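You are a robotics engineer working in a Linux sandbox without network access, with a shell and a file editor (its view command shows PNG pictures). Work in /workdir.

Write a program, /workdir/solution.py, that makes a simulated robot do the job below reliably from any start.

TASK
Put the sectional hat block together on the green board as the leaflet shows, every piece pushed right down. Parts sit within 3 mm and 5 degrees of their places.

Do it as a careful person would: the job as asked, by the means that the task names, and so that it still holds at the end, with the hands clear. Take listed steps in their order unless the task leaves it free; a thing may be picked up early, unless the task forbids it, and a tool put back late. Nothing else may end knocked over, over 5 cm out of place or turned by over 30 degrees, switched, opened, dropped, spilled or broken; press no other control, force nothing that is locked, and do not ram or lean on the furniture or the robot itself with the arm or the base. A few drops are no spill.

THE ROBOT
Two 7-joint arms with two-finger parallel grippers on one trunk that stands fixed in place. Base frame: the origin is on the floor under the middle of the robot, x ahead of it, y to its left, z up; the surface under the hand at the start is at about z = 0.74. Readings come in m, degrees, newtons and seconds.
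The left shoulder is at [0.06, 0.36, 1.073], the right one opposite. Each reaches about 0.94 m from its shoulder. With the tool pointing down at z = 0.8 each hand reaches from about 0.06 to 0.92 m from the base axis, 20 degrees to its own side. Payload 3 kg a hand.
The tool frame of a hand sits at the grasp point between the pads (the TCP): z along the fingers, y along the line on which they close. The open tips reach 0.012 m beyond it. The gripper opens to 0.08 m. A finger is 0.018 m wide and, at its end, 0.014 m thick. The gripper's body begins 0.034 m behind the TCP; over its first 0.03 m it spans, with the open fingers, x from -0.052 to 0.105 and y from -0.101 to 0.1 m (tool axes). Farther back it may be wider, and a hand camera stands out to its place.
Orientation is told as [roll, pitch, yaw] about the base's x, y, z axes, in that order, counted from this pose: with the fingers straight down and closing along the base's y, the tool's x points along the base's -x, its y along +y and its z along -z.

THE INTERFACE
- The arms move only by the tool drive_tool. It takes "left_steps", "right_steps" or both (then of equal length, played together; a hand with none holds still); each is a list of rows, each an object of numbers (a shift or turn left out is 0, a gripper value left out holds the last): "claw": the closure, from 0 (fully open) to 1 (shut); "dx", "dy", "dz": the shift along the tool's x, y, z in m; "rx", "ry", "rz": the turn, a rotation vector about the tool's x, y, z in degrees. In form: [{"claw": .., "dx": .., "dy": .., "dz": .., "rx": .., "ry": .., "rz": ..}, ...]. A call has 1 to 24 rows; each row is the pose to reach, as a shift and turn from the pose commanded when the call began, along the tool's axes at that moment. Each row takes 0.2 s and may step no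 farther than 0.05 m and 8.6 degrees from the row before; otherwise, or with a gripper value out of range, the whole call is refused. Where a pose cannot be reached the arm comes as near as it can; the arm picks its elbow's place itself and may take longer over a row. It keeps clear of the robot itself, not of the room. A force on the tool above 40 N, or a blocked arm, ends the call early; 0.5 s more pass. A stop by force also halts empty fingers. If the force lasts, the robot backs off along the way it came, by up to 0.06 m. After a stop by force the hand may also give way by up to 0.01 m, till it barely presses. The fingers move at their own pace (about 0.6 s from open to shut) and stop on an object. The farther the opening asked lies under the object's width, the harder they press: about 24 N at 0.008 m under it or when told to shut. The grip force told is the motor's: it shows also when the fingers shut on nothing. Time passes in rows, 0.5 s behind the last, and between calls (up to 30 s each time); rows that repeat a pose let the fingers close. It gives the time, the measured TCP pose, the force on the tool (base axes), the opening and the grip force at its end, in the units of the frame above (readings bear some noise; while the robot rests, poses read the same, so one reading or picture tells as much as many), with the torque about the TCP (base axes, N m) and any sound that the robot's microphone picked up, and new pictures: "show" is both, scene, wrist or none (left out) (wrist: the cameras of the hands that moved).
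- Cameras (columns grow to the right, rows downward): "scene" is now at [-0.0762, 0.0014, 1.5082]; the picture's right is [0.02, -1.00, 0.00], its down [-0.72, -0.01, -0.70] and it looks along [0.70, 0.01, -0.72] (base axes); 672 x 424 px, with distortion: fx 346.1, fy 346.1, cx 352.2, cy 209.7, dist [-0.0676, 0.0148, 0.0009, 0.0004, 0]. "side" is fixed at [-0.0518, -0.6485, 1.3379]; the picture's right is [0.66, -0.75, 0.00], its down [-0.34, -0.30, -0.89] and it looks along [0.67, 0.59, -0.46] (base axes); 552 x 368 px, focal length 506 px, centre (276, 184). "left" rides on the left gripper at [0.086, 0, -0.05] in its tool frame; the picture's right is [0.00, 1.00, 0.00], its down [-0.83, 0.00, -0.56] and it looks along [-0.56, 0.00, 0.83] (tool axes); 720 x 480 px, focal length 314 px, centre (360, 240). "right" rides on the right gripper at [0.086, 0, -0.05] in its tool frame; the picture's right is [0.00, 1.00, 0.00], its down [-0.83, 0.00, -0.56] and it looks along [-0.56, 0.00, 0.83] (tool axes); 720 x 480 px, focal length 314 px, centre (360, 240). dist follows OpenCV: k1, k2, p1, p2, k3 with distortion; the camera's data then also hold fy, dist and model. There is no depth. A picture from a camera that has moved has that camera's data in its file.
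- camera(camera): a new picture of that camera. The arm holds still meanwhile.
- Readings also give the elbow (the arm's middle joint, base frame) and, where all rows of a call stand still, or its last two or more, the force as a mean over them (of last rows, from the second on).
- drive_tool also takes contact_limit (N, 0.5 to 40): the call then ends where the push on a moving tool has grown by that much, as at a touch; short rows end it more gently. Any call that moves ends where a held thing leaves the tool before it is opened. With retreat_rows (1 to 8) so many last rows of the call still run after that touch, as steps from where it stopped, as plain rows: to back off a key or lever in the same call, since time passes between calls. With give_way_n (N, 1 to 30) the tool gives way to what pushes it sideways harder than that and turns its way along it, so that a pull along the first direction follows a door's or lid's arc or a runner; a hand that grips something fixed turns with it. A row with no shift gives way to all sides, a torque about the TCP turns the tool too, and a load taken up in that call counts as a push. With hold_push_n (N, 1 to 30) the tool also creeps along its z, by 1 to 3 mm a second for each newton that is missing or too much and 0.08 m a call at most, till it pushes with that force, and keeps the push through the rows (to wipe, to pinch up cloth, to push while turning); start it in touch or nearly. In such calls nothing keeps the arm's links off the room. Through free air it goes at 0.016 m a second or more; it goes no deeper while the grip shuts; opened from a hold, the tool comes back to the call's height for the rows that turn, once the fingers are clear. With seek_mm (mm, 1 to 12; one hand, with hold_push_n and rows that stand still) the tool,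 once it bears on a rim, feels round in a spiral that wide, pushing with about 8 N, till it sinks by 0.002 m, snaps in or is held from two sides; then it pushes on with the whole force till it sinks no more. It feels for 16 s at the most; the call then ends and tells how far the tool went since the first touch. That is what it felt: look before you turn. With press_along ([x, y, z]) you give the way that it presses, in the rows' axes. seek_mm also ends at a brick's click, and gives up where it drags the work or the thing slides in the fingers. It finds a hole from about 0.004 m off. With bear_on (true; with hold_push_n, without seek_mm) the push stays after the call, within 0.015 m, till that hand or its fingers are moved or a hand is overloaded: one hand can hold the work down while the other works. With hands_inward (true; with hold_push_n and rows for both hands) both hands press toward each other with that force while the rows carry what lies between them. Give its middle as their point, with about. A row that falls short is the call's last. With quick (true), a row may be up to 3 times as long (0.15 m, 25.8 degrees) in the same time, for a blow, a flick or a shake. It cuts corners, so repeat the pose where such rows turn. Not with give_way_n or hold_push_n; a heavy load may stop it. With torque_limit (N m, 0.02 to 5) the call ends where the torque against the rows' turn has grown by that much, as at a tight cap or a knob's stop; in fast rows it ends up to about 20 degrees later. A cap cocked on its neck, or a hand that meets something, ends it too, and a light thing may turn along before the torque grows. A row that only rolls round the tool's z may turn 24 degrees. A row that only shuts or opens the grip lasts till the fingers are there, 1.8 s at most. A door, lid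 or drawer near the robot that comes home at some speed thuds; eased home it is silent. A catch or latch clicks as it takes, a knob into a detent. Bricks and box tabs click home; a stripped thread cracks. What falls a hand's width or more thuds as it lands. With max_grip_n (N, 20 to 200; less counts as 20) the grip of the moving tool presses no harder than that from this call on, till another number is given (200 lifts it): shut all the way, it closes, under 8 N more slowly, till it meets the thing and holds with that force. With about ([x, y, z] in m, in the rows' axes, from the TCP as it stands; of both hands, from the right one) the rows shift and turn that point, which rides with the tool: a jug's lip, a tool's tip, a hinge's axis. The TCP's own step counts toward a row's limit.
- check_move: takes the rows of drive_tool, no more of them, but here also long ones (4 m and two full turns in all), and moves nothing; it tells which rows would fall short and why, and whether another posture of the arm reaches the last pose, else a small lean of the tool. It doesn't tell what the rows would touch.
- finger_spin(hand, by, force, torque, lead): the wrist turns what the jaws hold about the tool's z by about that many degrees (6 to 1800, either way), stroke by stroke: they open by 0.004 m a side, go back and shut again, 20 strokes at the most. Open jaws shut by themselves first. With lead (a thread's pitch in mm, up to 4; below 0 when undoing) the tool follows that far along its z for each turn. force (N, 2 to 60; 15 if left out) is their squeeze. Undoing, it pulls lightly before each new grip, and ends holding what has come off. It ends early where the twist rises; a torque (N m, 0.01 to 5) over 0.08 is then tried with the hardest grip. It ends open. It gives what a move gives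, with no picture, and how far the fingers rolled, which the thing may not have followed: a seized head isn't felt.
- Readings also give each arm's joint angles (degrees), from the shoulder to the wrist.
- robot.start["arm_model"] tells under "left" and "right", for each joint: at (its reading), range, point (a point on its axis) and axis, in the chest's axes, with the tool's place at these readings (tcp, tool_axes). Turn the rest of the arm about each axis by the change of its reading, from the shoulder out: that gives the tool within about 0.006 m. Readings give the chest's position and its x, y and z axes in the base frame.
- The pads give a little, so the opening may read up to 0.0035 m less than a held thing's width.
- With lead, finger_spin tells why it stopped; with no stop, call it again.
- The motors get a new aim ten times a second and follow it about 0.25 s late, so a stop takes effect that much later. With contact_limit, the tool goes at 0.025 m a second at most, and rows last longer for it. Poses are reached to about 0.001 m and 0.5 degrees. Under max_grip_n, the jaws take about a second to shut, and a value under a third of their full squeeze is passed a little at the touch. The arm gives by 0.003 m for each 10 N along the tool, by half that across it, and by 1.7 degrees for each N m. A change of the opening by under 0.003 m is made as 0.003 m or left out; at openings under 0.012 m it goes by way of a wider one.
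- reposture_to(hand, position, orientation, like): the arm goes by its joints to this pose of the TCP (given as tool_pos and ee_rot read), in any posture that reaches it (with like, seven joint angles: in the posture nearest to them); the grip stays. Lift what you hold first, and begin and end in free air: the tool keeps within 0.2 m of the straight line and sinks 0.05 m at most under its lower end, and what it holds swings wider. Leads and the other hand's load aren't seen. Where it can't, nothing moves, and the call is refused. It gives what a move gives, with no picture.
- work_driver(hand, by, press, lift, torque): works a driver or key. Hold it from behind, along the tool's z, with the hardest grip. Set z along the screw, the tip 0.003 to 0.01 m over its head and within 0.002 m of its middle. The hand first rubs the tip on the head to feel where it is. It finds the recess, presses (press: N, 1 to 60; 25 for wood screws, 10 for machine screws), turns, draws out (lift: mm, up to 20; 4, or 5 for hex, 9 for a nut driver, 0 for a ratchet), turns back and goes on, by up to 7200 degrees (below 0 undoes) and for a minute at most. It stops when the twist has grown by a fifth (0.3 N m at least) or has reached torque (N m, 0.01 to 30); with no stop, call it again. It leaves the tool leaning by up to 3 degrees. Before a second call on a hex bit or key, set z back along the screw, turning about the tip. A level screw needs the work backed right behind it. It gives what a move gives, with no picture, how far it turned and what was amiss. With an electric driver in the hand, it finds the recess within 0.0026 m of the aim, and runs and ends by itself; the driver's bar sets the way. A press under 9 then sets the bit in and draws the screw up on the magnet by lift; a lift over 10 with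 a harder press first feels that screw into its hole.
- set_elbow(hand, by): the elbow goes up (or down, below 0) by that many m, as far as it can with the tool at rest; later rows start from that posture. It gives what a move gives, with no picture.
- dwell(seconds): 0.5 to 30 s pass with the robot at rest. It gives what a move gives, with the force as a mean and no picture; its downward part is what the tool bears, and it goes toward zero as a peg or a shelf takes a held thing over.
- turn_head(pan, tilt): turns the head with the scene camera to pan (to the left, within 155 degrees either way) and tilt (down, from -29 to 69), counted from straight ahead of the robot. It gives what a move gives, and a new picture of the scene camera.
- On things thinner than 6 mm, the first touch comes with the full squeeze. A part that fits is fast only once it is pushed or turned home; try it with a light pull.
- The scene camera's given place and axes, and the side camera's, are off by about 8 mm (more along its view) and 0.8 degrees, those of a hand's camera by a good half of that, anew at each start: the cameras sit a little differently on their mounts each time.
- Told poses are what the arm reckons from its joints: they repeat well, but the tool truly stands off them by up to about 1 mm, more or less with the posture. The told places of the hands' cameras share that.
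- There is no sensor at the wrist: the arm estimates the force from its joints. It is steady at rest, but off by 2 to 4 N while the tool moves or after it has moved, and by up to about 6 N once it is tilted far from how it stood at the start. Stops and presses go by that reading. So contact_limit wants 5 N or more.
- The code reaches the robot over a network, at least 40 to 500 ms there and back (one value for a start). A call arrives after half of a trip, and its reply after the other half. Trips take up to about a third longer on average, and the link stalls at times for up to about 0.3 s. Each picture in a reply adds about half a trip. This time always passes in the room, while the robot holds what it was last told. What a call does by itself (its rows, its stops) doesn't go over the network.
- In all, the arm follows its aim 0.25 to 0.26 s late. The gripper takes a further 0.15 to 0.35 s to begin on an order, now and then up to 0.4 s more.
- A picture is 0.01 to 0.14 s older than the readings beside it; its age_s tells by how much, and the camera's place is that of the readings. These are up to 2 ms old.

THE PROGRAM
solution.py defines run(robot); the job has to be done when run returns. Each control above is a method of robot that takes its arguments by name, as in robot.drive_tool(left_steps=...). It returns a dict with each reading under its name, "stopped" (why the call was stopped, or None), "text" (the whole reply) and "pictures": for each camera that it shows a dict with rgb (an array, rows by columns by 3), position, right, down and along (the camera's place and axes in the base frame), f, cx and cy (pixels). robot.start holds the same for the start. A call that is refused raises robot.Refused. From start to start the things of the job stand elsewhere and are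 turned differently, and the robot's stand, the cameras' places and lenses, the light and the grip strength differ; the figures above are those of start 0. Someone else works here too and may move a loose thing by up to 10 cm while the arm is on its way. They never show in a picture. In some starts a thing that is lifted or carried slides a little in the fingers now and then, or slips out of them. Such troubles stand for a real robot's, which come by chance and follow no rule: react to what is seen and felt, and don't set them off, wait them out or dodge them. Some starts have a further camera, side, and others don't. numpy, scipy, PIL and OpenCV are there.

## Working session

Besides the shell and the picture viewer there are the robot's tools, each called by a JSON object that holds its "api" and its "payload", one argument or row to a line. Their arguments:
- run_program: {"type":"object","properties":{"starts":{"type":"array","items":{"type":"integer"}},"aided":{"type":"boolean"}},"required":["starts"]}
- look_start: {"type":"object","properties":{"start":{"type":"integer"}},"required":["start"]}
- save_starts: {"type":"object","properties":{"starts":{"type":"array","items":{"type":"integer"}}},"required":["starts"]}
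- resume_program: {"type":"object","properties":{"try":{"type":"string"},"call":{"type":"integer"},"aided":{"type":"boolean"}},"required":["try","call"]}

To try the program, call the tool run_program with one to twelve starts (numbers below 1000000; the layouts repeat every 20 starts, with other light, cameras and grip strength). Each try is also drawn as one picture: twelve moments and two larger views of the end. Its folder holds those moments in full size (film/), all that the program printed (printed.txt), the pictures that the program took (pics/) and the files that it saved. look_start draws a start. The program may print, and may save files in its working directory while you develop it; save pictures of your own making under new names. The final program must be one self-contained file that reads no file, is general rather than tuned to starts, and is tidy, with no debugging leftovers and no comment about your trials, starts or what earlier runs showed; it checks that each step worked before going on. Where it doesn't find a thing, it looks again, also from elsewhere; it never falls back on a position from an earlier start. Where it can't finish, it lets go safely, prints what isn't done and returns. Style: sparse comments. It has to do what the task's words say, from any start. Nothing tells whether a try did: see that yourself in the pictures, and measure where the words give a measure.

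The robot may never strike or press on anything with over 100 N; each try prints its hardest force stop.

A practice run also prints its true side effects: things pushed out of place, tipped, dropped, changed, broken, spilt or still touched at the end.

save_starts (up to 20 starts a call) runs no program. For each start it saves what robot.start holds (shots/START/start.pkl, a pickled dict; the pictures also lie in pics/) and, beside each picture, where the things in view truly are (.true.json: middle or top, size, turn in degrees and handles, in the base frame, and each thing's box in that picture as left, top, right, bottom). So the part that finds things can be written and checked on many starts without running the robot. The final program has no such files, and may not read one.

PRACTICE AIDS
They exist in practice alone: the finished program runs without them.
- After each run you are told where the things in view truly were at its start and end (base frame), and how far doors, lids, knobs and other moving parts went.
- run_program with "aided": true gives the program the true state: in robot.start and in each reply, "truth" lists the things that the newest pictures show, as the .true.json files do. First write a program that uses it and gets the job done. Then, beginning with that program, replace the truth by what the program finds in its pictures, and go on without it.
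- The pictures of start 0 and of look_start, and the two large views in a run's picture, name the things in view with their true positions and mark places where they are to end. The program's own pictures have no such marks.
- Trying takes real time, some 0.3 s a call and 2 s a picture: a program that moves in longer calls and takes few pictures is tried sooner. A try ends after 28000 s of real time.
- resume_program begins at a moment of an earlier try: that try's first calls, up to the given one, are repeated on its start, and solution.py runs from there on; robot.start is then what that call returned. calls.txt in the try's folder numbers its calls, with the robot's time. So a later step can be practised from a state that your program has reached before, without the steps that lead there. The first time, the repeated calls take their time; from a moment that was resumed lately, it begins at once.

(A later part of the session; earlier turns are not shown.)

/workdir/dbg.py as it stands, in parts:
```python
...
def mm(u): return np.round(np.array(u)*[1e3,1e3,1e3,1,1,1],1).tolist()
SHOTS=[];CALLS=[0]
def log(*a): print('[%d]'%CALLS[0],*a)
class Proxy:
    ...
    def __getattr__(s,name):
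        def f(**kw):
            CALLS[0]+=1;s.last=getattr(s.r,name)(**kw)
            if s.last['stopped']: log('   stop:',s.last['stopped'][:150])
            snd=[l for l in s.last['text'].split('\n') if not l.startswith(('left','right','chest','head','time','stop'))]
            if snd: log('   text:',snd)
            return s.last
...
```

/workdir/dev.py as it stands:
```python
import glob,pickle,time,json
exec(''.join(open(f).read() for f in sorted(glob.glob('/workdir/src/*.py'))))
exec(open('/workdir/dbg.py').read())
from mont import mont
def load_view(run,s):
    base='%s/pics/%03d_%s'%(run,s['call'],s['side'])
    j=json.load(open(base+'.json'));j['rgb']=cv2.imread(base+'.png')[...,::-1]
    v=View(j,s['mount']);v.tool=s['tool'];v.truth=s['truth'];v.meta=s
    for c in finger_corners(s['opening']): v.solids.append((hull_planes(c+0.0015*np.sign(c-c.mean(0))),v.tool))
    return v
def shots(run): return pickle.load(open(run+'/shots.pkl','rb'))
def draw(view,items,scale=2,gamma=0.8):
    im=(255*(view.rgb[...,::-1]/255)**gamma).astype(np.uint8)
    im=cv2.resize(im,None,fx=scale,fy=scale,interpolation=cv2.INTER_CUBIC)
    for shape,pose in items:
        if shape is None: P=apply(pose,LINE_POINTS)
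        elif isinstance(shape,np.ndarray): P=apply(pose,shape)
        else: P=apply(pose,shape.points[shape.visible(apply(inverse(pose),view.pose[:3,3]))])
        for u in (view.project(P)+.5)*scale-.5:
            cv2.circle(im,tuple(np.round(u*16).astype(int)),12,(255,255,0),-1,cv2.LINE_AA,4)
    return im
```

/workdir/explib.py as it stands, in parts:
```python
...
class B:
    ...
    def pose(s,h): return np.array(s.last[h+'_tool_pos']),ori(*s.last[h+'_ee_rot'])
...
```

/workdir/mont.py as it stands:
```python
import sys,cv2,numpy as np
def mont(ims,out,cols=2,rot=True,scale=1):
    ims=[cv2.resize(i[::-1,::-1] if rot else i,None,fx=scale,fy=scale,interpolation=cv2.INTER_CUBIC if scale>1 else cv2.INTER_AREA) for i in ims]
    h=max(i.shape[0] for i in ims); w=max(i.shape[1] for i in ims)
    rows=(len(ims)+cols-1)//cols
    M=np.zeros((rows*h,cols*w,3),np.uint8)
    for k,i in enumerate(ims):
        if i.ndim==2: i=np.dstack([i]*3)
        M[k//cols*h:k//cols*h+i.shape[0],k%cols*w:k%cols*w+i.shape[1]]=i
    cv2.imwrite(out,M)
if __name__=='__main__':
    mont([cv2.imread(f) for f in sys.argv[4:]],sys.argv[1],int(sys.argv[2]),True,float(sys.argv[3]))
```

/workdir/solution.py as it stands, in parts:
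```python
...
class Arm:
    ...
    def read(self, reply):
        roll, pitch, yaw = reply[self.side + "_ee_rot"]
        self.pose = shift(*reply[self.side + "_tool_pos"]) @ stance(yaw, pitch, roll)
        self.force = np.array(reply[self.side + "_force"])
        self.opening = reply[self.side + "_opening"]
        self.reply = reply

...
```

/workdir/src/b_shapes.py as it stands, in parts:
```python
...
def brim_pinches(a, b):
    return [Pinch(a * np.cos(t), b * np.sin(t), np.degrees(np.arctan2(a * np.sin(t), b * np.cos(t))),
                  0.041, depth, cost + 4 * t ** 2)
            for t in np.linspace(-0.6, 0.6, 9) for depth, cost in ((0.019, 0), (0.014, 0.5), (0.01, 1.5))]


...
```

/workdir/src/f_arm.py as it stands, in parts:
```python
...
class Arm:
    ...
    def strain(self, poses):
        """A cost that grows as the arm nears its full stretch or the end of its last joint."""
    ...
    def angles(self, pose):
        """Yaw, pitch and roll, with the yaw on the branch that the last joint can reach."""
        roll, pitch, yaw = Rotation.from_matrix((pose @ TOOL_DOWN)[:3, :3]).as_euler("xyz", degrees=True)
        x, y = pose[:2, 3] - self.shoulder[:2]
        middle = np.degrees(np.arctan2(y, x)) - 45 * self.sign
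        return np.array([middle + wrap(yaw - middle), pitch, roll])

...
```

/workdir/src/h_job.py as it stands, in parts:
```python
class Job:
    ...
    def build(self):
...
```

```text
early  0.0 long brim seat 0 left cost 4.4 G [-7.0, 64.0, 24.0] yaw -59 pitch -18 
early  0.0 short brim seat 90 left cost 3.6 G [-7.0, 55.0, 27.0] yaw 128 pitch 6 
time 10
--- start 1 (0.59, -0.03) 11
early  0.0 short brim seat -90 left cost 3.6 G [-7.0, 55.0, 27.0] yaw 128 pitch 6 
time 2
--- start 2 (0.64, -0.13) 11
early  0.0 long brim seat 0 right cost 3.5 G [-7.0, 64.0, 24.0] yaw 121 pitch 18 
early  0.0 short brim seat 90 left cost 3.6 G [-6.0, 54.0, 27.0] yaw 128 pitch -6 
early  0.0 short brim seat -90 left cost 4.5 G [-7.0, -56.0, 24.0] yaw -128 pitch 18 
time 6
--- start 3 (0.69, 0.02) 11
early  0.0 long brim seat 0 left cost 4.4 G [-7.0, 64.0, 24.0] yaw -59 pitch -18 
early  0.0 short brim seat -90 left cost 5.1 G [-7.0, -55.0, 27.0] yaw -128 pitch 6 
time 14
--- start 4 (0.59, -0.03) 11
early  1.8 long brim seat 0 left cost 5.4 G [0.0, 51.0, 29.0] yaw -67 pitch -24 
early  0.0 short brim seat -90 left cost 3.6 G [-7.0, 55.0, 27.0] yaw 128 pitch 6 
early  9.0 crown side seat 180 right cost 6.3 G [-0.0, 0.0, 79.0] yaw 0 pitch 0 
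time 18
--- start 5 (0.59, -0.08) 11
early  0.0 short brim seat -90 right cost 3.6 G [-7.0, 55.0, 27.0] yaw 128 pitch 6 
early  9.0 crown side seat 0 right cost 6.3 G [-0.0, 0.0, 79.0] yaw 0 pitch 0 
early  9.0 crown side seat 180 right cost 6.3 G [-0.0, 0.0, 79.0] yaw 0 pitch 0 
time 9
--- start 6 (0.64, 0.07) 11
early  5.4 long brim seat 0 left cost 4.6 G [-6.0, 63.0, 23.0] yaw -59 pitch -6 
early  0.0 short brim seat -90 left cost 3.6 G [-7.0, 55.0, 27.0] yaw 128 pitch 6 
time 2
--- start 7 (0.69, 0.02) 11
early  0.0 long brim seat 0 left cost 3.9 G [-7.0, 63.0, 24.0] yaw -59 pitch -12 
early  2.2 short brim seat -90 left cost 5.5 G [-7.0, -55.0, 27.0] yaw -128 pitch 6 
time 14
--- start 8 (0.59, 0.02) 11
early  0.0 long brim seat 0 left cost 3.9 G [-7.0, -64.0, 24.0] yaw -121 pitch 18 
early  0.0 short brim seat -90 left cost 3.6 G [-7.0, 55.0, 27.0] yaw 128 pitch 6 
early  9.0 crown side seat 180 right cost 6.3 G [-0.0, 0.0, 79.0] yaw 0 pitch 0 
time 8
--- start 9 (0.69, 0.07) 11
early  0.0 long brim seat 0 left cost 4.4 G [-7.0, 64.0, 24.0] yaw -59 pitch -18 
early  0.0 short brim seat -90 left cost 5.6 G [-7.0, -55.0, 27.0] yaw -128 pitch 6 
time 11
--- start 10 (0.64, -0.13) 11
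early  0.0 long brim seat 0 right cost 5.6 G [-0.0, 51.0, 29.0] yaw 113 pitch 30 
early  0.0 short brim seat -90 right cost 3.9 G [-7.0, 55.0, 27.0] yaw 128 pitch 6 
time 13
--- start 11 (0.69, -0.03) 11
early  0.0 long brim seat 0 left cost 4.4 G [-7.0, 64.0, 24.0] yaw -59 pitch -18 
early  0.0 short brim seat 90 left cost 4.1 G [7.0, 30.0, 20.0] yaw 110 pitch 30 
early  0.0 short brim seat -90 left cost 4.7 G [-7.0, -55.0, 27.0] yaw -128 pitch 6 
early  9.0 crown side seat 180 right cost 6.3 G [-0.0, 0.0, 79.0] yaw 0 pitch 0 
time 8
--- start 12 (0.69, 0.02) 11
early  1.4 long brim seat 0 left cost 4.3 G [-6.0, 63.0, 27.0] yaw -59 pitch -6 
early  0.2 short brim seat -90 left cost 5.1 G [-7.0, -55.0, 27.0] yaw -128 pitch 6 
time 14
--- start 13 (0.69, 0.02) 11
early  0.0 long brim seat 0 left cost 4.4 G [-7.0, 64.0, 24.0] yaw -59 pitch -18 
early  0.0 short brim seat -90 left cost 5.1 G [-7.0, -55.0, 27.0] yaw -128 pitch 6 
early 11.0 crown wedge seat 0 right cost 3.6 G [1.0, -0.0, 79.0] yaw 180 pitch -12 
time 14
--- start 14 (0.59, -0.08) 11
early  0.0 short brim seat -90 right cost 3.6 G [-7.0, 55.0, 27.0] yaw 128 pitch 6 
time 2
--- start 15 (0.74, 0.02) 11
early  0.0 long brim seat 0 left cost 4.4 G [-7.0, 64.0, 24.0] yaw -59 pitch -18 
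early  0.0 short brim seat 90 left cost 3.6 G [-7.0, 55.0, 27.0] yaw 128 pitch 6 
early  8.9 short brim seat -90 left cost 4.6 G [8.0, -29.0, 24.0] yaw -110 pitch 12 
early  9.0 crown side seat 0 right cost 7.3 G [-3.0, 0.0, 81.0] yaw 0 pitch -18 
time 9
--- start 16 (0.59, -0.08) 11
early  0.0 long brim seat 0 right cost 4.4 G [-7.0, 64.0, 28.0] yaw 121 pitch 18 
early  0.0 short brim seat -90 right cost 3.6 G [-7.0, 55.0, 27.0] yaw 128 pitch 6 
early  0.0 crown end seat -90 right cost 4.3 G [0.0, 1.0, 65.0] yaw 90 pitch 24 
time 7
--- start 17 (0.69, -0.03) 11
early  0.0 long brim seat 0 left cost 4.4 G [-7.0, 64.0, 24.0] yaw -59 pitch -18 
early  0.0 short brim seat -90 left cost 4.7 G [-7.0, -55.0, 27.0] yaw -128 pitch 6 
time 6
--- start 18 (0.64, 0.02) 11
early  0.0 long brim seat 0 left cost 4.9 G [-7.0, 64.0, 28.0] yaw -59 pitch -18 
early  0.0 short brim seat 90 left cost 3.6 G [-7.0, 55.0, 27.0] yaw 128 pitch 6 
time 5
--- start 19 (0.69, -0.08) 11
early  0.0 long brim seat 0 left cost 4.4 G [-7.0, 64.0, 24.0] yaw -59 pitch -18 
early  0.0 short brim seat -90 left cost 4.5 G [-7.0, -55.0, 27.0] yaw -128 pitch 6 
time 5
```

```bash
cd /workdir && cat > build.sh <<'EOF'
#!/bin/bash
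# ./build.sh extra...  -> solution.py
cat src/*.py dbg.py "$@" > solution.py && python -c "import ast;ast.parse(open('solution.py').read())"
EOF
chmod +x build.sh; ./build.sh aid.py
```

```text
(no output)
```

{"api": "run_program", "payload": {
  "starts": [15],
  "aided": true
}}

```text
start 15: the program ran to its end; ended at 314 s after 188 calls; force stops 0; side effects: hb short1 is still touched; picture: runs/009_start15/film.png
truly, at the start (base frame, m): long brim piece middle [0.733, 0.213, 0.752], turned -2.0 degrees; short brim piece middle [0.74, 0.3, 0.752], turned 90.0 degrees; crown end piece middle [0.639, -0.178, 0.777], turned -111.0 degrees; crown side piece middle [0.789, -0.176, 0.777], turned -71.0 degrees; sizing slip middle [0.715, -0.402, 0.782], turned -67.0 degrees; long brim piece middle [0.74, 0.38, 0.752], turned 0.0 degrees; short brim piece middle [0.637, 0.478, 0.752], turned 81.0 degrees; crown end piece middle [0.64, -0.287, 0.777], turned -91.0 degrees; crown side piece middle [0.825, -0.355, 0.777], turned -90.0 degrees; sizing slip middle [0.729, -0.435, 0.782], turned -67.0 degrees; crown wedge middle [0.757, -0.287, 0.777], turned -73.0 degrees; leaflet middle [0.991, 0.217, 0.873], turned -93.0 degrees; slip holder middle [0.722, -0.418, 0.751], turned -67.0 degrees
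truly, at the end (base frame, m): long brim piece middle [0.656, 0.02, 0.77], turned 90.0 degrees; short brim piece middle [0.742, 0.117, 0.77], turned 89.0 degrees; crown end piece middle [0.639, -0.178, 0.777], turned -111.0 degrees; crown side piece middle [0.789, -0.176, 0.777], turned -71.0 degrees; sizing slip middle [0.715, -0.402, 0.782], turned -67.0 degrees; long brim piece middle [0.827, 0.02, 0.77], turned -90.0 degrees; short brim piece middle [0.733, -0.001, 0.834], turned -70.0 degrees; crown end piece middle [0.64, -0.287, 0.777], turned -91.0 degrees; crown side piece middle [0.825, -0.355, 0.777], turned -90.0 degrees; sizing slip middle [0.729, -0.435, 0.782], turned -67.0 degrees; crown wedge middle [0.757, -0.287, 0.777], turned -73.0 degrees; leaflet middle [0.991, 0.217, 0.873], turned -93.0 degrees; leaflet middle [0.976, -0.27, 0.873], turned 90.0 degrees; slip holder middle [0.722, -0.418, 0.751], turned -67.0 degrees
text: ['taken']
[67]   truth [0.1, -0.2, 0.1, 0.0, 0.0, -0.0] 0
[67] == long brim piece seat 0 left cost 4.4 G [-7.0, 64.0, 24.0] yaw -59 pitch -18 from (740.0 380.0 740.0) yaw 90.0 til
[69]    text: ['taken']
[71]    text: ['taken']
[71]   pre [-0.1, -0.0, -0.5, -0.0, 0.0, -0.1] 0.78
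[79]    text: ['taken']
[79]   shut [-0.0, -0.8, 0.1, -0.2, 0.1, -0.9] 0.74 0.04
[83]    text: ['taken']
[83]   held [-0.3, -0.6, 2.1, -2.1, -0.6, -0.4] 0.76 0.04
[88]   down early 0.0 short 2.0 F [6.4, -5.1, 4.3] open 39.9 t 147
[94]   press [ 30 -24] -0.1 F [-0.8, 0.6, 6.4] open 0.0 t 158
[97]    text: ['taken']
[97]   truth [-0.5, 0.0, 0.1, 0.0, 0.0, -0.0] 0
[97] == short brim piece seat 90 left cost 3.6 G [-7.0, 55.0, 27.0] yaw 128 pitch 6 from (740.0 300.0 740.0) yaw 90.0 til
[99]    text: ['taken']
[101]    text: ['taken']
[101]   pre [-1.2, -0.5, -0.7, -0.0, -0.0, 0.4] 0.71
[109]    text: ['taken']
[109]   shut [-0.6, -0.2, -0.3, 0.2, -0.3, -1.0] 0.79 0.0398
[111]    stop: stopped in row 4 (left hand): the held thing left the tool; the commanded pose is now the measured one
[111] TROUBLE the short brim piece slipped out of the fingers
[112]    text: ['taken']
[115]    text: ['taken']
[117]    text: ['taken']
[119]    text: ['taken']
[121]    text: ['taken']
[123]    text: ['taken']
[125]    text: ['taken']
[127]    text: ['taken']
[130]    text: ['taken']
[132]    text: ['taken']
[134]    text: ['taken']
[136]    text: ['taken']
[138]    text: ['taken']
[140]    text: ['taken']
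[140] == short brim piece seat 90 left cost 1.5 G [8.0, 29.0, 23.0] yaw 110 pitch 6 from (744.0 272.0 740.0) yaw 97.0 til
[143]    text: ['taken']
[145]    text: ['taken']
[145]   pre [-1.4, -0.1, -0.6, 0.0, -0.0, -0.1] 0.73
[153]    text: ['taken']
[153]   shut [-0.9, 0.4, -0.1, -0.0, -0.2, 0.2] 0.78 0.041
[156]    text: ['taken']
[156]   held [0.1, 0.1, 0.1, -0.1, -0.2, 0.1] 0.73 0.041
[161]   down early 0.0 short -0.3 F [0.8, -4.4, 2.7] open 41.0 t 274
[166]   press [0 0] 0.4 F [-2.1, 0.7, 7.3] open 0.0 t 282
[169]    text: ['taken']
[169]   truth [-0.6, -0.3, 0.1, 0.0, 0.0, -1.0] 0
[169] == short brim piece seat -90 left cost 4.6 G [8.0, -29.0, 24.0] yaw -110 pitch 12 from (637.0 478.0 740.0) yaw 81.0 til
[172]    text: ['taken']
[174]    text: ['taken']
[174]   pre [0.1, -0.3, -0.3, -0.0, 0.0, 0.3] 0.8
[182]    text: ['taken']
[182]   shut [1.3, -0.2, -0.2, 0.1, 0.2, 0.9] 0.77 0.041
[186] TROUBLE the left hand did not get through: out of reach
[188]    text: ['taken']
[188] cpu 9.094229577
```

```bash
cd /workdir && grep -v "taken" runs/009_start15/printed.txt | head -12; sed -n '105,114p;180,190p' runs/009_start15/calls.txt; python mont.py tmp/m.png 2 1 runs/009_start15/pics/{079,109,112,188}_left.png
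```

```text
[13] left [-2.1, 0.2, -0.3, 0.1, 0.2, 0.2] (741.8 19.9 757.9) yaw 0.0 tilt 0.0 0.0 0.9605978260869565
[30] right [0.9, -5.3, 7.6, 0.4, 0.2, 0.1] (742.1 20.8 758.1) yaw 0.2 tilt 0.0 0.0 0.9646739130434783
[38] == long brim piece seat 180 left cost 0.6 G [10.0, 17.0, 17.0] yaw 98 pitch 0 from (733.0 213.0 740.0) yaw 88.0 til
[44]   pre [-0.9, -0.4, -0.5, 0.0, 0.0, -0.5] 0.78
[49]   shut [-0.5, 0.2, -0.0, 0.2, 0.2, 0.2] 0.82 0.0398
[53]   held [0.1, -0.1, 0.1, -0.3, 0.1, 0.2] 0.79 0.0398
[58]   down early 0.0 short 2.4 F [11.2, -3.3, 6.2] open 39.8 t 106
[64]   press [0 0] 0.2 F [-1.6, 0.5, 6.7] open 0.0 t 116
[67]   truth [0.1, -0.2, 0.1, 0.0, 0.0, -0.0] 0
[67] == long brim piece seat 0 left cost 4.4 G [-7.0, 64.0, 24.0] yaw -59 pitch -18 from (740.0 380.0 740.0) yaw 90.0 til
[71]   pre [-0.1, -0.0, -0.5, -0.0, 0.0, -0.1] 0.78
[79]   shut [-0.0, -0.8, 0.1, -0.2, 0.1, -0.9] 0.74 0.04
105 178.0 s drive_tool
106 178.9 s drive_tool
107 179.9 s drive_tool
108 181.9 s drive_tool
109 182.1 s camera
110 183.4 s drive_tool
111 185.0 s drive_tool
112 185.2 s camera
113 187.3 s drive_tool
114 189.6 s drive_tool
180 301.4 s drive_tool
181 302.9 s drive_tool
182 303.1 s camera
183 304.4 s drive_tool
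184 310.0 s drive_tool
185 310.9 s drive_tool
186 311.9 s drive_tool
187 313.6 s drive_tool
188 313.8 s camera[ WARN:0@0.008] global loadsave.cpp:275 findDecoder imread_('runs/009_start15/pics/079_left.png'): can't open/read file: check file path/integrity
[ WARN:0@0.008] global loadsave.cpp:275 findDecoder imread_('runs/009_start15/pics/109_left.png'): can't open/read file: check file path/integrity
[ WARN:0@0.008] global loadsave.cpp:275 findDecoder imread_('runs/009_start15/pics/112_left.png'): can't open/read file: check file path/integrity
[ WARN:0@0.008] global loadsave.cpp:275 findDecoder imread_('runs/009_start15/pics/188_left.png'): can't open/read file: check file path/integrity
Traceback (most recent call last):
  File "/workdir/mont.py", line 12, in <module>
    mont([cv2.imread(f) for f in sys.argv[4:]],sys.argv[1],int(sys.argv[2]),True,float(sys.argv[3]))
    ~~~~^^^^^^^^^^^^^^^^^^^^^^^^^^^^^^^^^^^^^^^^^^^^^^^^^^^^^^^^^^^^^^^^^^^^^^^^^^^^^^^^^^^^^^^^^^^^
  File "/workdir/mont.py", line 3, in mont
    ims=[cv2.resize(i[::-1,::-1] if rot else i,None,fx=scale,fy=scale,interpolation=cv2.INTER_CUBIC if scale>1 else cv2.INTER_AREA) for i in ims]
                    ~^^^^^^^^^^^
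TypeError: 'NoneType' object is not subscriptable
```

View /workdir/tmp/m.png

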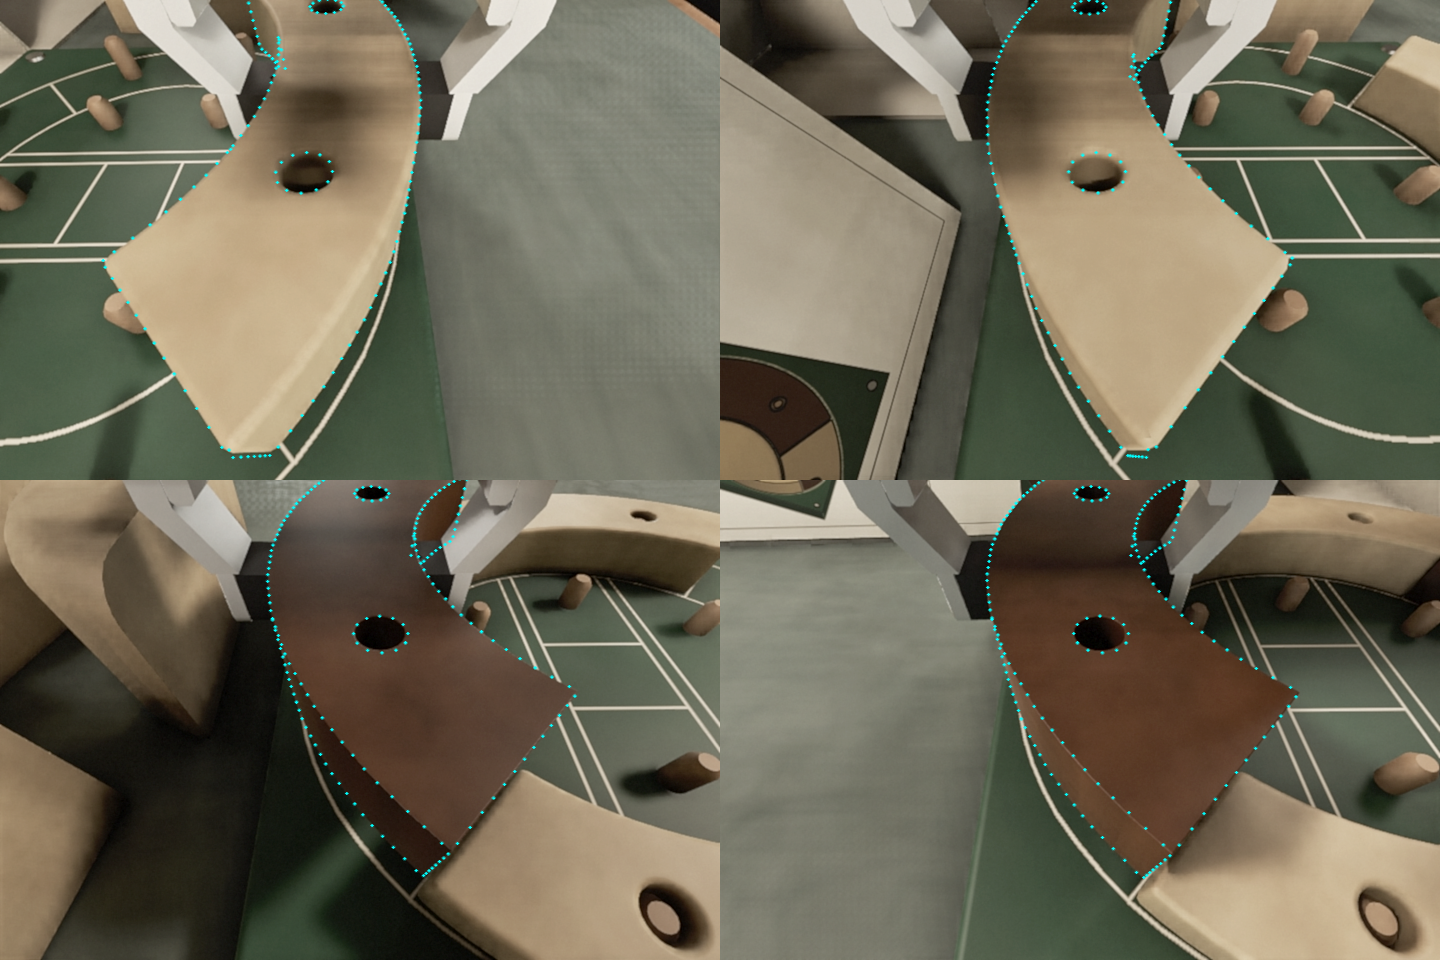

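```bash
cd /workdir && ls runs/009_start15/pics | tr '\n' ' ' | cut -c1-1500; echo; ls runs/009_start15 runs/009_start15/film; python -c "
import pickle;S=pickle.load(open('runs/009_start15/shots.pkl','rb'));print([(s['call'],s['tag'][:4]) for s in S])"; cat runs/009_start15/pics/0*_left.json | head -c 900
```

```text
000_left.json 000_left.png 000_right.json 000_right.png 000_scene.json 000_scene.png 000_side.json 000_side.png 006_scene.json 006_scene.png 009_left.json 009_left.png 011_left.json 011_left.png 014_left.json 014_left.png 016_left.json 016_left.png 019_left.json 019_left.png 021_left.json 021_left.png 024_left.json 024_left.png 026_left.json 026_left.png 031_right.json 031_right.png 033_right.json 033_right.png 036_right.json 036_right.png 038_right.json 038_right.png 041_right.json 041_right.png 043_right.json 043_right.png 046_right.json 046_right.png 048_right.json 048_right.png 054_left.json 054_left.png 056_left.json 056_left.png 063_left.json 063_left.png 068_left.json 068_left.png 084_left.json 084_left.png 087_left.json 087_left.png 089_left.json 089_left.png 098_left.json 098_left.png 103_left.json 103_left.png 119_left.json 119_left.png 122_left.json 122_left.png 124_left.json 124_left.png 133_left.json 133_left.png 136_left.json 136_left.png 140_left.json 140_left.png 142_left.json 142_left.png 144_left.json 144_left.png 147_left.json 147_left.png 149_left.json 149_left.png 152_left.json 152_left.png 154_left.json 154_left.png 158_right.json 158_right.png 160_right.json 160_right.png 162_right.json 162_right.png 164_right.json 164_right.png 167_right.json 167_right.png 169_right.json 169_right.png 173_left.json 173_left.png 175_left.json 175_left.png 183_left.json 183_left.png 187_left.json 187_left.png 201_left.json 201_left.png 204_left.json 204_left.png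 206_left

runs/009_start15:
calls.txt
film
film.png
pics
printed.txt
shots.pkl
solution.py

runs/009_start15/film:
00_0s.png
01_15s.png
02_44s.png
03_63s.png
04_84s.png
05_100s.png
06_131s.png
07_158s.png
08_190s.png
09_223s.png
10_280s.png
11_314s.png
[(7, 'find'), (9, 'find'), (11, 'find'), (13, 'find'), (15, 'surv'), (17, 'surv'), (19, 'surv'), (21, 'surv'), (24, 'find'), (26, 'find'), (28, 'find'), (30, 'find'), (32, 'surv'), (34, 'surv'), (36, 'surv'), (38, 'surv'), (42, 'pick'), (44, 'pick'), (49, 'pick'), (53, 'refi'), (67, 'insp'), (69, 'pick'), (71, 'pick'), (79, 'pick'), (83, 'refi'), (97, 'insp'), (99, 'pick'), (101, 'pick'), (109, 'pick'), (112, 'reco'), (115, 'reco'), (117, 'reco'), (119, 'reco'), (121, 'surv'), (123, 'surv'), (125, 'surv'), (127, 'surv'), (130, 'reco'), (132, 'reco'), (134, 'surv'), (136, 'surv'), (138, 'surv'), (140, 'surv'), (143, 'pick'), (145, 'pick'), (153, 'pick'), (156, 'refi'), (169, 'insp'), (172, 'pick'), (174, 'pick'), (182, 'pick'), (188, 'reco')]
{"position": [0.5671, 0.1723, 1.0661], "right": [0.0002, 1.0, 0.0014], "down": [0.8272, -0.0009, 0.5618], "along": [0.5618, 0.001, -0.8272], "f": 313.5, "cx": 360.0, "cy": 240.0, "age_s": 0.056}{"position": [0.6298, 0.009, 1.0347], "right": [0.0005, 1.0, 0.0022], "down": [0.8272, -0.0016, 0.5618], "along": [0.5618, 0.0015, -0.8272], "f": 313.5, "cx": 360.0, "cy": 240.0, "age_s": 0.029}{"position": [0.5913, 0.0195, 0.9583], "right": [-0.0016, 1.0, 0.0034], "down": [0.6529, -0.0016, 0.7575], "along": [0.7575, 0.0034, -0.6529], "f": 313.5, "cx": 360.0, "cy": 240.0, "age_s": 0.025}{"position": [0.719, 0.1099, 0.9892], "right": [0.9663, 0.2573, -0.0003], "down": [0.2129, -0.7988, 0.5627], "along": [0.1445, -0.5439, -0.8267], "f": 313.5, "cx": 360.0, "cy": 240.0, "age_s": 0.025}{"position":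 [0.78, 0.0405, 1.005], "right": [0.4969, -0.8678, 0.004], "down": [-0.8047, -0.4591, 0.3765], "along": [
```

```bash
cd /workdir && python - <<'EOF'
s=open('dev.py').read()
s=s.replace("""    base='%s/pics/%03d_%s'%(run,s['call'],s['side'])
""","""    base=s['file'][:-4]
""").replace("""def shots(run): return pickle.load(open(run+'/shots.pkl','rb'))
""","""def shots(run):
    S=pickle.load(open(run+'/shots.pkl','rb'))
    F=[f for f in glob.glob(run+'/pics/*.png') if f.endswith(('left.png','right.png')) and '/000_' not in f]
    F.sort(key=lambda f:int(f.split('/')[-1].split('_')[0]))
    for s,f in zip(S,F[len(F)-len(S):] if len(F)>len(S) else F): s['file']=f
    return [s for s in S if 'file' in s]
def R(n): return glob.glob('/workdir/runs/%03d_*'%n)[0]
""")
open('dev.py','w').write(s)
s=open('dbg.py').read()
s=s.replace("'time','stop'))]","'time','stop','taken'))]").replace("if snd: log('   text:',snd)","if snd: log('   text:',str(snd)[:300])")
s+='''_go=Arm.go
def go(arm,goal,*a,**k):
    try: _go(arm,goal,*a,**k)
    except Trouble:
        log('   go failed: at',(arm.pose[:3,3]*1e3).round().tolist(),arm.angles(arm.pose).round().tolist(),'goal',(goal[:3,3]*1e3).round().tolist(),arm.angles(goal).round().tolist(),'strain',arm.strain(arm.pose).round(1),arm.strain(goal).round(1),arm.reply[arm.side+'_joint angles']);raise
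Arm.go=go
'''
open('dbg.py','w').write(s)
EOF
cat > show.py <<'EOF'
exec(open('/workdir/dev.py').read())
import sys
S=shots(R(int(sys.argv[1])));want=[int(a) for a in sys.argv[2:]]
ims=[cv2.imread(s['file']) for w in want for s in S if s['call']==w]
mont(ims,'/workdir/tmp/m.png',2 if len(ims)<5 else 3,True,1 if len(ims)<5 else .7)
EOF
python show.py 9 79 109 112 188; python - <<'EOF'
exec(open('/workdir/dev.py').read())
S=shots(R(9));s=S[-1];print(s['tool'].round(3))
EOF
```

```text
[[ 0.978 -0.009  0.208  0.708]
 [-0.011 -1.     0.008 -0.018]
 [ 0.208 -0.01  -0.978  0.845]
 [ 0.     0.     0.     1.   ]]
```

View /workdir/tmp/m.png

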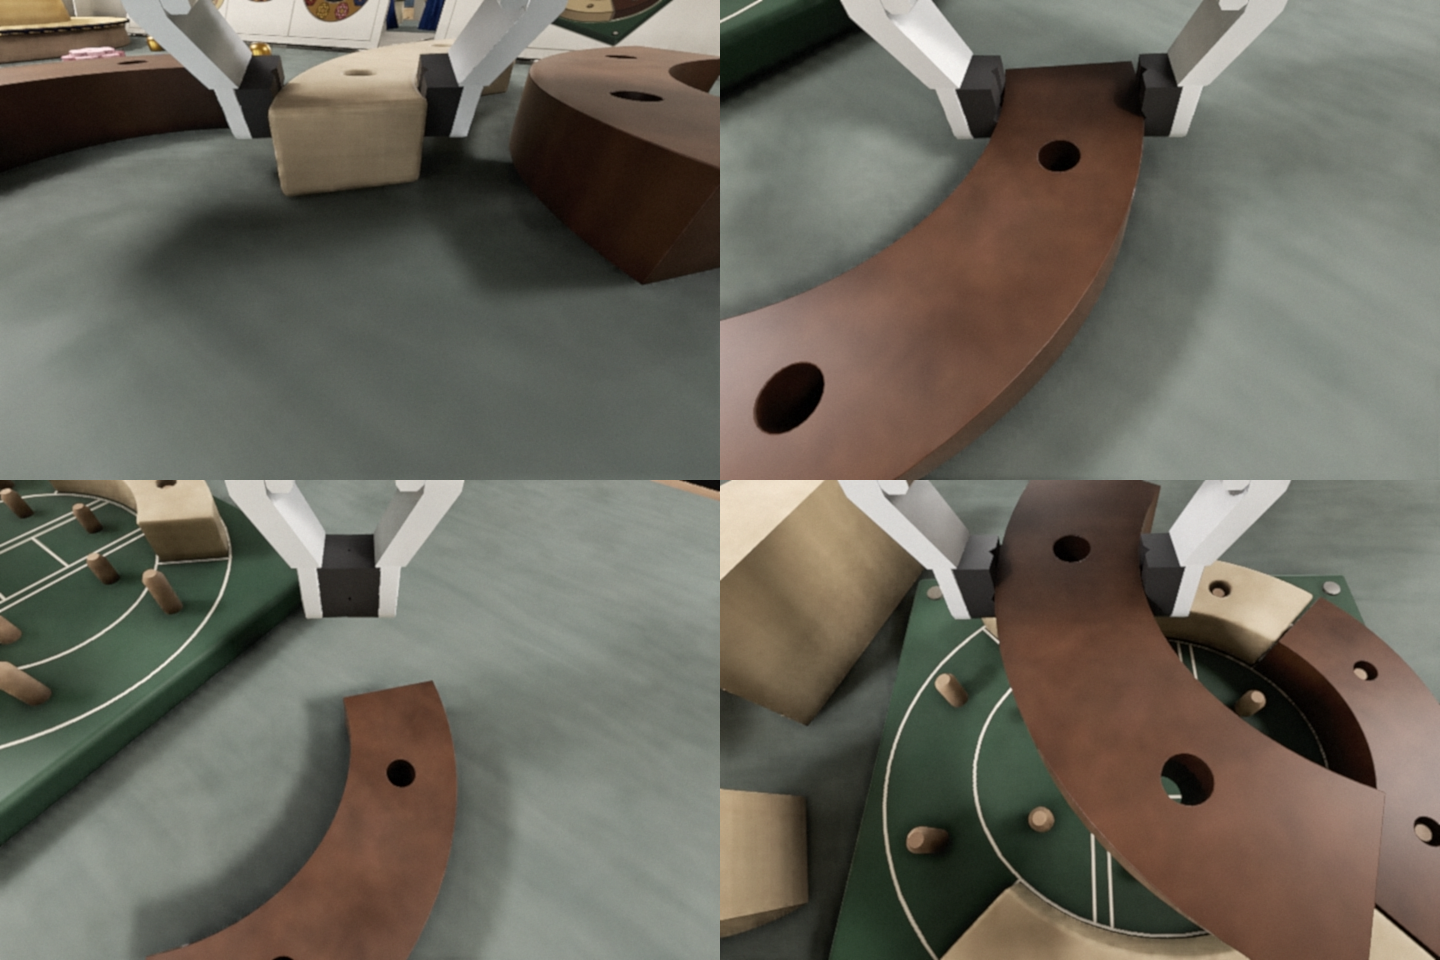

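```bash
cd /workdir && cat > exp6.py <<'EOF'
def run(robot):
    print(robot.start['text']);print(robot.start['arm_model']['left']['range'])
    r=robot.drive_tool(left_steps=[dict(dy=.02,rz=5),dict(dy=.04,rz=10),dict(dy=.06,rz=15)]);print(r['text'])
    r=robot.check_move(left_steps=[dict(dy=.02,rz=5),dict(dy=.04,rz=10),dict(dy=.06,rz=15)]);print(r)
EOF
cp exp6.py solution.py
```

```text
(no output)
```

{"api": "resume_program", "payload": {
  "try": "009_start15",
  "call": 185,
  "aided": false
}}

```text
start 15: the program ran to its end; ended at 312 s after 2 calls; force stops 0; side effects: hb short1 is still touched; picture: runs/010_start15/film.png
truly, at the start (base frame, m): long brim piece middle [0.733, 0.213, 0.752], turned -2.0 degrees; short brim piece middle [0.74, 0.3, 0.752], turned 90.0 degrees; crown end piece middle [0.639, -0.178, 0.777], turned -111.0 degrees; crown side piece middle [0.789, -0.176, 0.777], turned -71.0 degrees; sizing slip middle [0.715, -0.402, 0.782], turned -67.0 degrees; long brim piece middle [0.74, 0.38, 0.752], turned 0.0 degrees; short brim piece middle [0.637, 0.478, 0.752], turned 81.0 degrees; crown end piece middle [0.64, -0.287, 0.777], turned -91.0 degrees; crown side piece middle [0.825, -0.355, 0.777], turned -90.0 degrees; sizing slip middle [0.729, -0.435, 0.782], turned -67.0 degrees; crown wedge middle [0.757, -0.287, 0.777], turned -73.0 degrees; leaflet middle [0.991, 0.217, 0.873], turned -93.0 degrees; slip holder middle [0.722, -0.418, 0.751], turned -67.0 degrees
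truly, at the end (base frame, m): long brim piece middle [0.656, 0.02, 0.77], turned 90.0 degrees; short brim piece middle [0.742, 0.117, 0.77], turned 89.0 degrees; crown end piece middle [0.639, -0.178, 0.777], turned -111.0 degrees; crown side piece middle [0.789, -0.176, 0.777], turned -71.0 degrees; sizing slip middle [0.715, -0.402, 0.782], turned -67.0 degrees; long brim piece middle [0.827, 0.02, 0.77], turned -90.0 degrees; short brim piece middle [0.733, -0.001, 0.804], turned -70.0 degrees; crown end piece middle [0.64, -0.287, 0.777], turned -91.0 degrees; crown side piece middle [0.825, -0.355, 0.777], turned -90.0 degrees; sizing slip middle [0.729, -0.435, 0.782], turned -67.0 degrees; crown wedge middle [0.757, -0.287, 0.777], turned -73.0 degrees; leaflet middle [0.991, 0.217, 0.873], turned -93.0 degrees; leaflet middle [0.976, -0.27, 0.873], turned 90.0 degrees; slip holder middle [0.722, -0.418, 0.751], turned -67.0 degrees
time_s: 310.9
left_tool_pos: [0.7084, -0.0168, 0.8144]
left_ee_rot: [-0.5, 12.1, 179.8]
left_force: [0.2, 0.3, -0.6]
left_ft_torque: [-0.44, 0.02, -0.11]
left_opening: 0.041
left_gripper_force: 21.7
left_joint angles: [163.9, -98.5, -89.2, 79.6, -109.6, 84.3, -116.0]
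left_elbow: [0.383, 0.3681, 1.0269]
left hand out of reach, approached as far as the arm can: row 1 (row 1: joint 1, 2 at its end (1 is at the shoulder); short by 0.009 m and 2.0 degrees)
right_tool_pos: [0.3006, -0.4804, 1.0391]
right_ee_rot: [-0.2, 0.1, 0.1]
right_force: [-1.5, 0.1, 1.0]
right_ft_torque: [-0.22, -0.26, -0.06]
right_opening: 0.0799
right_gripper_force: 0.1
right_joint angles: [-18.2, -53.5, -8.3, 167.2, -7.5, 66.2, -20.1]
right_elbow: [-0.1389, -0.3069, 1.327]
left joints allow a turn about the tool's z of: [90.0, -230.0]
chest position: [0.0002, 0.0001, 1.073]
chest axes: [[1.0, 0.0, 0.0], [0.0, 1.0, 0.0], [0.0, 0.0, 1.0]]
head pan, tilt: [-0.9, 46.0]
[[-164.0, 164.0], [-99.0, 99.0], [-164.0, 164.0], [6.0, 174.0], [-164.0, 164.0], [-33.0, 179.0], [-209.0, 119.0]]
time_s: 311.9
left_tool_pos: [0.7075, -0.0177, 0.8153]
left_ee_rot: [-0.5, 12.1, 179.4]
left_force: [0.4, 0.0, -1.2]
left_ft_torque: [-0.36, 0.01, -0.03]
left_opening: 0.041
left_gripper_force: 22.0
left_joint angles: [163.8, -98.5, -89.2, 79.8, -109.5, 84.2, -116.3]
left_elbow: [0.383, 0.3681, 1.0269]
left hand out of reach, approached as far as the arm can: row 1 (row 1: joint 1, 2 at its end (1 is at the shoulder); short by 0.019 m and 4.0 degrees)
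right_tool_pos: [0.3006, -0.4804, 1.0391]
right_ee_rot: [-0.2, 0.1, 0.1]
right_force: [-1.4, 0.1, 1.0]
right_ft_torque: [-0.22, -0.26, -0.07]
right_opening: 0.0799
right_gripper_force: 0.1
right_joint angles: [-18.2, -53.4, -8.3, 167.2, -7.5, 66.2, -20.1]
right_elbow: [-0.1389, -0.3069, 1.327]
left joints allow a turn about the tool's z of: [90.0, -230.0]
chest position: [0.0002, 0.0001, 1.073]
chest axes: [[1.0, 0.0, 0.0], [0.0, 1.0, 0.0], [0.0, 0.0, 1.0]]
head pan, tilt: [-0.9, 46.0]
{'stopped': None, 'text': 'left hand would fall short: row 1, 2, 3 (row 1: joint 1, 2 at its end (1 is at the shoulder); short by 0.019 m and 4.0 degrees; another posture of the arm reaches the last pose)', 'left hand would fall short': 'row 1, 2, 3 (row 1: joint 1, 2 at its end (1 is at the shoulder); short by 0.019 m and 4.0 degrees; another posture of the arm reaches the last pose)', 'pictures': {}}
```

```bash
cd /workdir
python - <<'EOF'
s=open('dbg.py').read()
s=s.replace("""            if s.last['stopped']""","""            for side in ('left','right'):
                if side+'_steps' in kw or kw.get('hand')==side:
                    JL.write('%d %s %s %s %s %s el %s\\n'%(CALLS[0],name[:5],side[0],[round(x*1e3) for x in s.last[side+'_tool_pos']],[round(x) for x in s.last[side+'_ee_rot']],[round(x) for x in s.last[side+'_joint angles']],[round(x*1e3) for x in s.last[side+'_elbow']]));JL.flush()
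                    for l in s.last['text'].split('\\n'):
                        if l.startswith(side+' hand'): log('   short:',l[:200])
            if s.last['stopped']""").replace("SHOTS=[];CALLS=[0]","SHOTS=[];CALLS=[0];JL=open('joints.txt','w')")
open('dbg.py','w').write(s)
s=open('src/b_shapes.py').read()
s=s.replace("""0.041, depth, cost + 4 * t ** 2)
            for t in np.linspace(-0.6, 0.6, 9) for depth, cost in ((0.019, 0), (0.014, 0.5), (0.01, 1.5))]""","""0.041, depth, cost + (t * 0.08 / depth) ** 2)
            for t in np.linspace(-0.5, 0.5, 11) for depth, cost in ((0.02, 0), (0.015, 0.5), (0.011, 1.5))]""")
open('src/b_shapes.py','w').write(s)
EOF
(python t_plan.py 0 1 2 3 4 5 6 7 8 9 > tmp/a.txt & python t_plan.py 10 11 12 13 14 15 16 17 18 19 > tmp/b.txt; wait); cat tmp/a.txt tmp/b.txt | grep -v time| cut -c1-135 | sed 's/\[0\] == //; s/ piece//; s/from.*//' | grep -v crown | head -44; ./build.sh aid.py
```

```text
--- start 0 (0.69, 0.02) 11
early  0.0 long brim seat None left cost 14.3 G [11.0, 0.0, 16.0] yaw -90 pitch 0 
early  2.8 long brim seat 0 left cost 11.4 G [-2.0, 55.0, 24.0] yaw -64 pitch -24 
early  0.0 short brim seat 90 left cost 4.0 G [12.0, -11.0, 27.0] yaw -97 pitch 12 
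--- start 1 (0.59, -0.03) 11
early  1.4 long brim seat 0 right cost 9.8 G [-1.0, 54.0, 19.0] yaw 116 pitch 36 
early  0.0 short brim seat 90 left cost 5.3 G [12.0, 12.0, 28.0] yaw -83 pitch -24 
--- start 2 (0.64, -0.13) 11
early  1.4 long brim seat 0 right cost 9.3 G [-1.0, 54.0, 19.0] yaw 116 pitch 36 
early  3.2 short brim seat -90 right cost 5.2 G [10.0, 20.0, 26.0] yaw 103 pitch 6 
--- start 3 (0.69, 0.02) 11
early  0.0 long brim seat None left cost 14.3 G [11.0, 0.0, 16.0] yaw -90 pitch 0 
early  2.8 long brim seat 0 right cost 10.4 G [-2.0, -55.0, 24.0] yaw 64 pitch -24 
early  0.0 short brim seat 90 left cost 3.6 G [12.0, 10.0, 26.0] yaw 97 pitch 6 
--- start 4 (0.59, -0.03) 11
early  8.7 long brim seat 0 left cost 11.9 G [-2.0, 54.0, 23.0] yaw -64 pitch -18 
--- start 5 (0.59, -0.08) 11
early  0.0 long brim seat None right cost 13.4 G [10.0, 11.0, 16.0] yaw 95 pitch 0 
early  2.4 long brim seat 0 right cost 8.3 G [-1.0, 54.0, 19.0] yaw 116 pitch 30 
early  0.0 short brim seat 90 left cost 4.9 G [11.0, 18.0, 19.0] yaw -77 pitch 30 
--- start 6 (0.64, 0.07) 11
early  8.7 long brim seat 0 left cost 11.9 G [-2.0, 54.0, 23.0] yaw -64 pitch -18 
early  0.0 short brim seat 90 left cost 4.3 G [12.0, 12.0, 28.0] yaw 97 pitch 24 
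--- start 7 (0.69, 0.02) 11
early 10.1 long brim seat 0 left cost 11.3 G [2.0, 45.0, 24.0] yaw -70 pitch -30 
early  0.0 short brim seat 90 left cost 4.1 G [4.0, -38.0, 16.0] yaw -116 pitch 0 
--- start 8 (0.59, 0.02) 11
early  8.7 long brim seat 0 left cost 11.9 G [-2.0, 54.0, 23.0] yaw -64 pitch -18 
early  0.0 short brim seat 90 left cost 5.3 G [12.0, -12.0, 28.0] yaw -97 pitch 24 
--- start 9 (0.69, 0.07) 11
early  2.8 long brim seat 0 left cost 11.4 G [-2.0, 55.0, 24.0] yaw -64 pitch -24 
early  0.0 short brim seat 90 left cost 4.1 G [11.0, -18.0, 23.0] yaw -103 pitch -18 
--- start 10 (0.64, -0.13) 11
early  0.0 long brim seat None right cost 13.3 G [11.0, 0.0, 16.0] yaw 90 pitch 0 
early  2.4 long brim seat 0 right cost 8.3 G [-1.0, 54.0, 19.0] yaw 116 pitch 30 
--- start 11 (0.69, -0.03) 11
early 10.8 long brim seat 0 left cost 15.4 G [2.0, 46.0, 28.0] yaw -70 pitch -24 
early  9.0 short brim seat -90 left cost 5.5 G [12.0, 8.0, 27.0] yaw 97 pitch -18 
--- start 12 (0.69, 0.02) 11
early  8.7 long brim seat 0 left cost 11.9 G [-2.0, 54.0, 23.0] yaw -64 pitch -18 
early  0.0 short brim seat 90 left cost 6.2 G [10.0, 22.0, 28.0] yaw 103 pitch 24 
--- start 13 (0.69, 0.02) 11
early  0.0 long brim seat None left cost 14.5 G [10.0, -11.0, 16.0] yaw -95 pitch 0 
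early  2.8 long brim seat 0 right cost 10.4 G [-2.0, -55.0, 24.0] yaw 64 pitch -24 
```

{"api": "run_program", "payload": {
  "starts": [1],
  "aided": true
}}

```text
start 1: the program ran to its end; ended at 235 s after 121 calls; force stops 0; side effects: hb short0 is still touched; picture: runs/011_start1/film.png
truly, at the start (base frame, m): long brim piece middle [0.59, 0.17, 0.752], turned 0.0 degrees; short brim piece middle [0.59, 0.25, 0.752], turned 90.0 degrees; crown end piece middle [0.543, -0.234, 0.777], turned -88.0 degrees; crown side piece middle [0.66, -0.253, 0.777], turned 83.0 degrees; sizing slip middle [0.521, -0.413, 0.782], turned -87.0 degrees; long brim piece middle [0.574, 0.333, 0.752], turned 1.0 degrees; short brim piece middle [0.621, 0.436, 0.752], turned 86.0 degrees; crown end piece middle [0.52, -0.329, 0.777], turned -104.0 degrees; crown side piece middle [0.62, -0.514, 0.777], turned 73.0 degrees; sizing slip middle [0.522, -0.449, 0.782], turned -87.0 degrees; crown wedge middle [0.655, -0.348, 0.777], turned -108.0 degrees; slip holder middle [0.522, -0.43, 0.751], turned -87.0 degrees; leaflet middle [0.832, 0.18, 0.873], turned -89.0 degrees
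truly, at the end (base frame, m): long brim piece middle [0.677, -0.03, 0.77], turned -90.0 degrees; short brim piece middle [0.597, -0.046, 0.836], turned -123.0 degrees; crown end piece middle [0.543, -0.234, 0.777], turned -88.0 degrees; crown side piece middle [0.66, -0.253, 0.777], turned 83.0 degrees; sizing slip middle [0.521, -0.413, 0.782], turned -87.0 degrees; long brim piece middle [0.507, -0.03, 0.77], turned 91.0 degrees; short brim piece middle [0.621, 0.436, 0.752], turned 86.0 degrees; crown end piece middle [0.52, -0.329, 0.777], turned -104.0 degrees; crown side piece middle [0.62, -0.514, 0.777], turned 73.0 degrees; sizing slip middle [0.522, -0.449, 0.782], turned -87.0 degrees; crown wedge middle [0.655, -0.348, 0.777], turned -108.0 degrees; leaflet middle [0.832, 0.18, 0.873], turned -89.0 degrees; leaflet middle [0.826, -0.32, 0.873], turned 90.0 degrees; slip holder middle [0.522, -0.43, 0.751], turned -87.0 degrees; grooved post middle [0.995, 0.105, 0.816], turned 0.0 degrees
[13] left [-3.5, -0.6, -5.6, 0.4, 0.0, 0.1] (591.5 -29.7 757.9) yaw 0.2 tilt 0.0 0.0 0.9782608695652174
[30] right [-0.1, 3.2, -3.2, -0.1, -0.2, -0.0] (592.4 -29.9 757.8) yaw -0.3 tilt 0.0 0.0 0.9578804347826086
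[38] == long brim piece seat 180 left cost 2.2 G [10.0, -11.0, 18.0] yaw 85 pitch -12 from (574.0 333.0 740.0) yaw 91.0 til
[44]   pre [-0.8, 0.3, -0.7, 0.1, 0.1, -0.1] 0.77
[52]   shut [-0.7, -0.1, 0.1, 0.3, 0.4, 0.6] 0.6 0.04
[56]   held [0.7, -0.1, -0.1, 0.2, -0.5, -0.8] 0.67 0.04
[61]   down early 0.0 short 0.2 F [7.8, 1.3, 0.9] open 40.0 t 119
[66]   press [0 0] 0.7 F [-1.8, 1.8, 8.5] open 0.0 t 128
[69]   truth [-1.2, 0.0, 0.1, 0.0, 0.0, 0.8] 0
[69] == long brim piece seat 0 right cost 9.8 G [-1.0, 54.0, 19.0] yaw 116 pitch 36 from (590.0 170.0 740.0) yaw 90.0 til
[75]   pre [-0.4, -0.5, -0.9, -0.0, 0.0, -0.3] 0.82
[83]   shut [0.2, -0.0, -0.3, 0.1, 0.4, -0.0] 0.73 0.0411
[87]   held [-0.5, 0.3, -0.3, 0.6, 2.6, 0.4] 0.78 0.0411
[92]   down early 5.3 short 2.7 F [-13.5, -1.6, 5.2] open 41.1 t 175
[98]   press [30  6] 0.4 F [-1.9, -2.2, 6.1] open 0.0 t 185
[101]   truth [-1.1, 0.4, 0.2, 0.0, 0.0, 0.3] 0
[101] == short brim piece seat -90 left cost 2.8 G [12.0, 10.0, 25.0] yaw 97 pitch 0 from (590.0 250.0 740.0) yaw 90.0 til
[107]   pre [-1.0, 1.0, -1.7, 0.0, 0.0, 0.1] 0.79
[115]   shut [-0.1, -0.1, -0.4, 0.2, 0.1, -0.7] 0.79 0.04
[117]    short: left hand out of reach, approached as far as the arm can: row 23 (row 23: joint 1, 2 at its end (1 is at the shoulder); short by 0.017 m and 7.0 degrees)
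[118]    short: left hand out of reach, approached as far as the arm can: row 1 (row 1: joint 1 at its end (1 is at the shoulder); short by 0.006 m and 2.0 degrees)
[119]    short: left hand out of reach, approached as far as the arm can: row 1 (row 1: joint 1, 2 at its end (1 is at the shoulder); short by 0.006 m and 2.0 degrees)
[119]    go failed: at [598.0, -61.0, 817.0] [-26.0, -0.0, 0.0] goal [602.0, -139.0, 817.0] [7.0, 0.0, 0.0] strain 0.0 0.0 [163.8, -98.7, -88.6, 89.7, -98.8, 91.2, 47.1]
[119] TROUBLE the left hand did not get through: out of reach
[121] cpu 30.324783895000003
```

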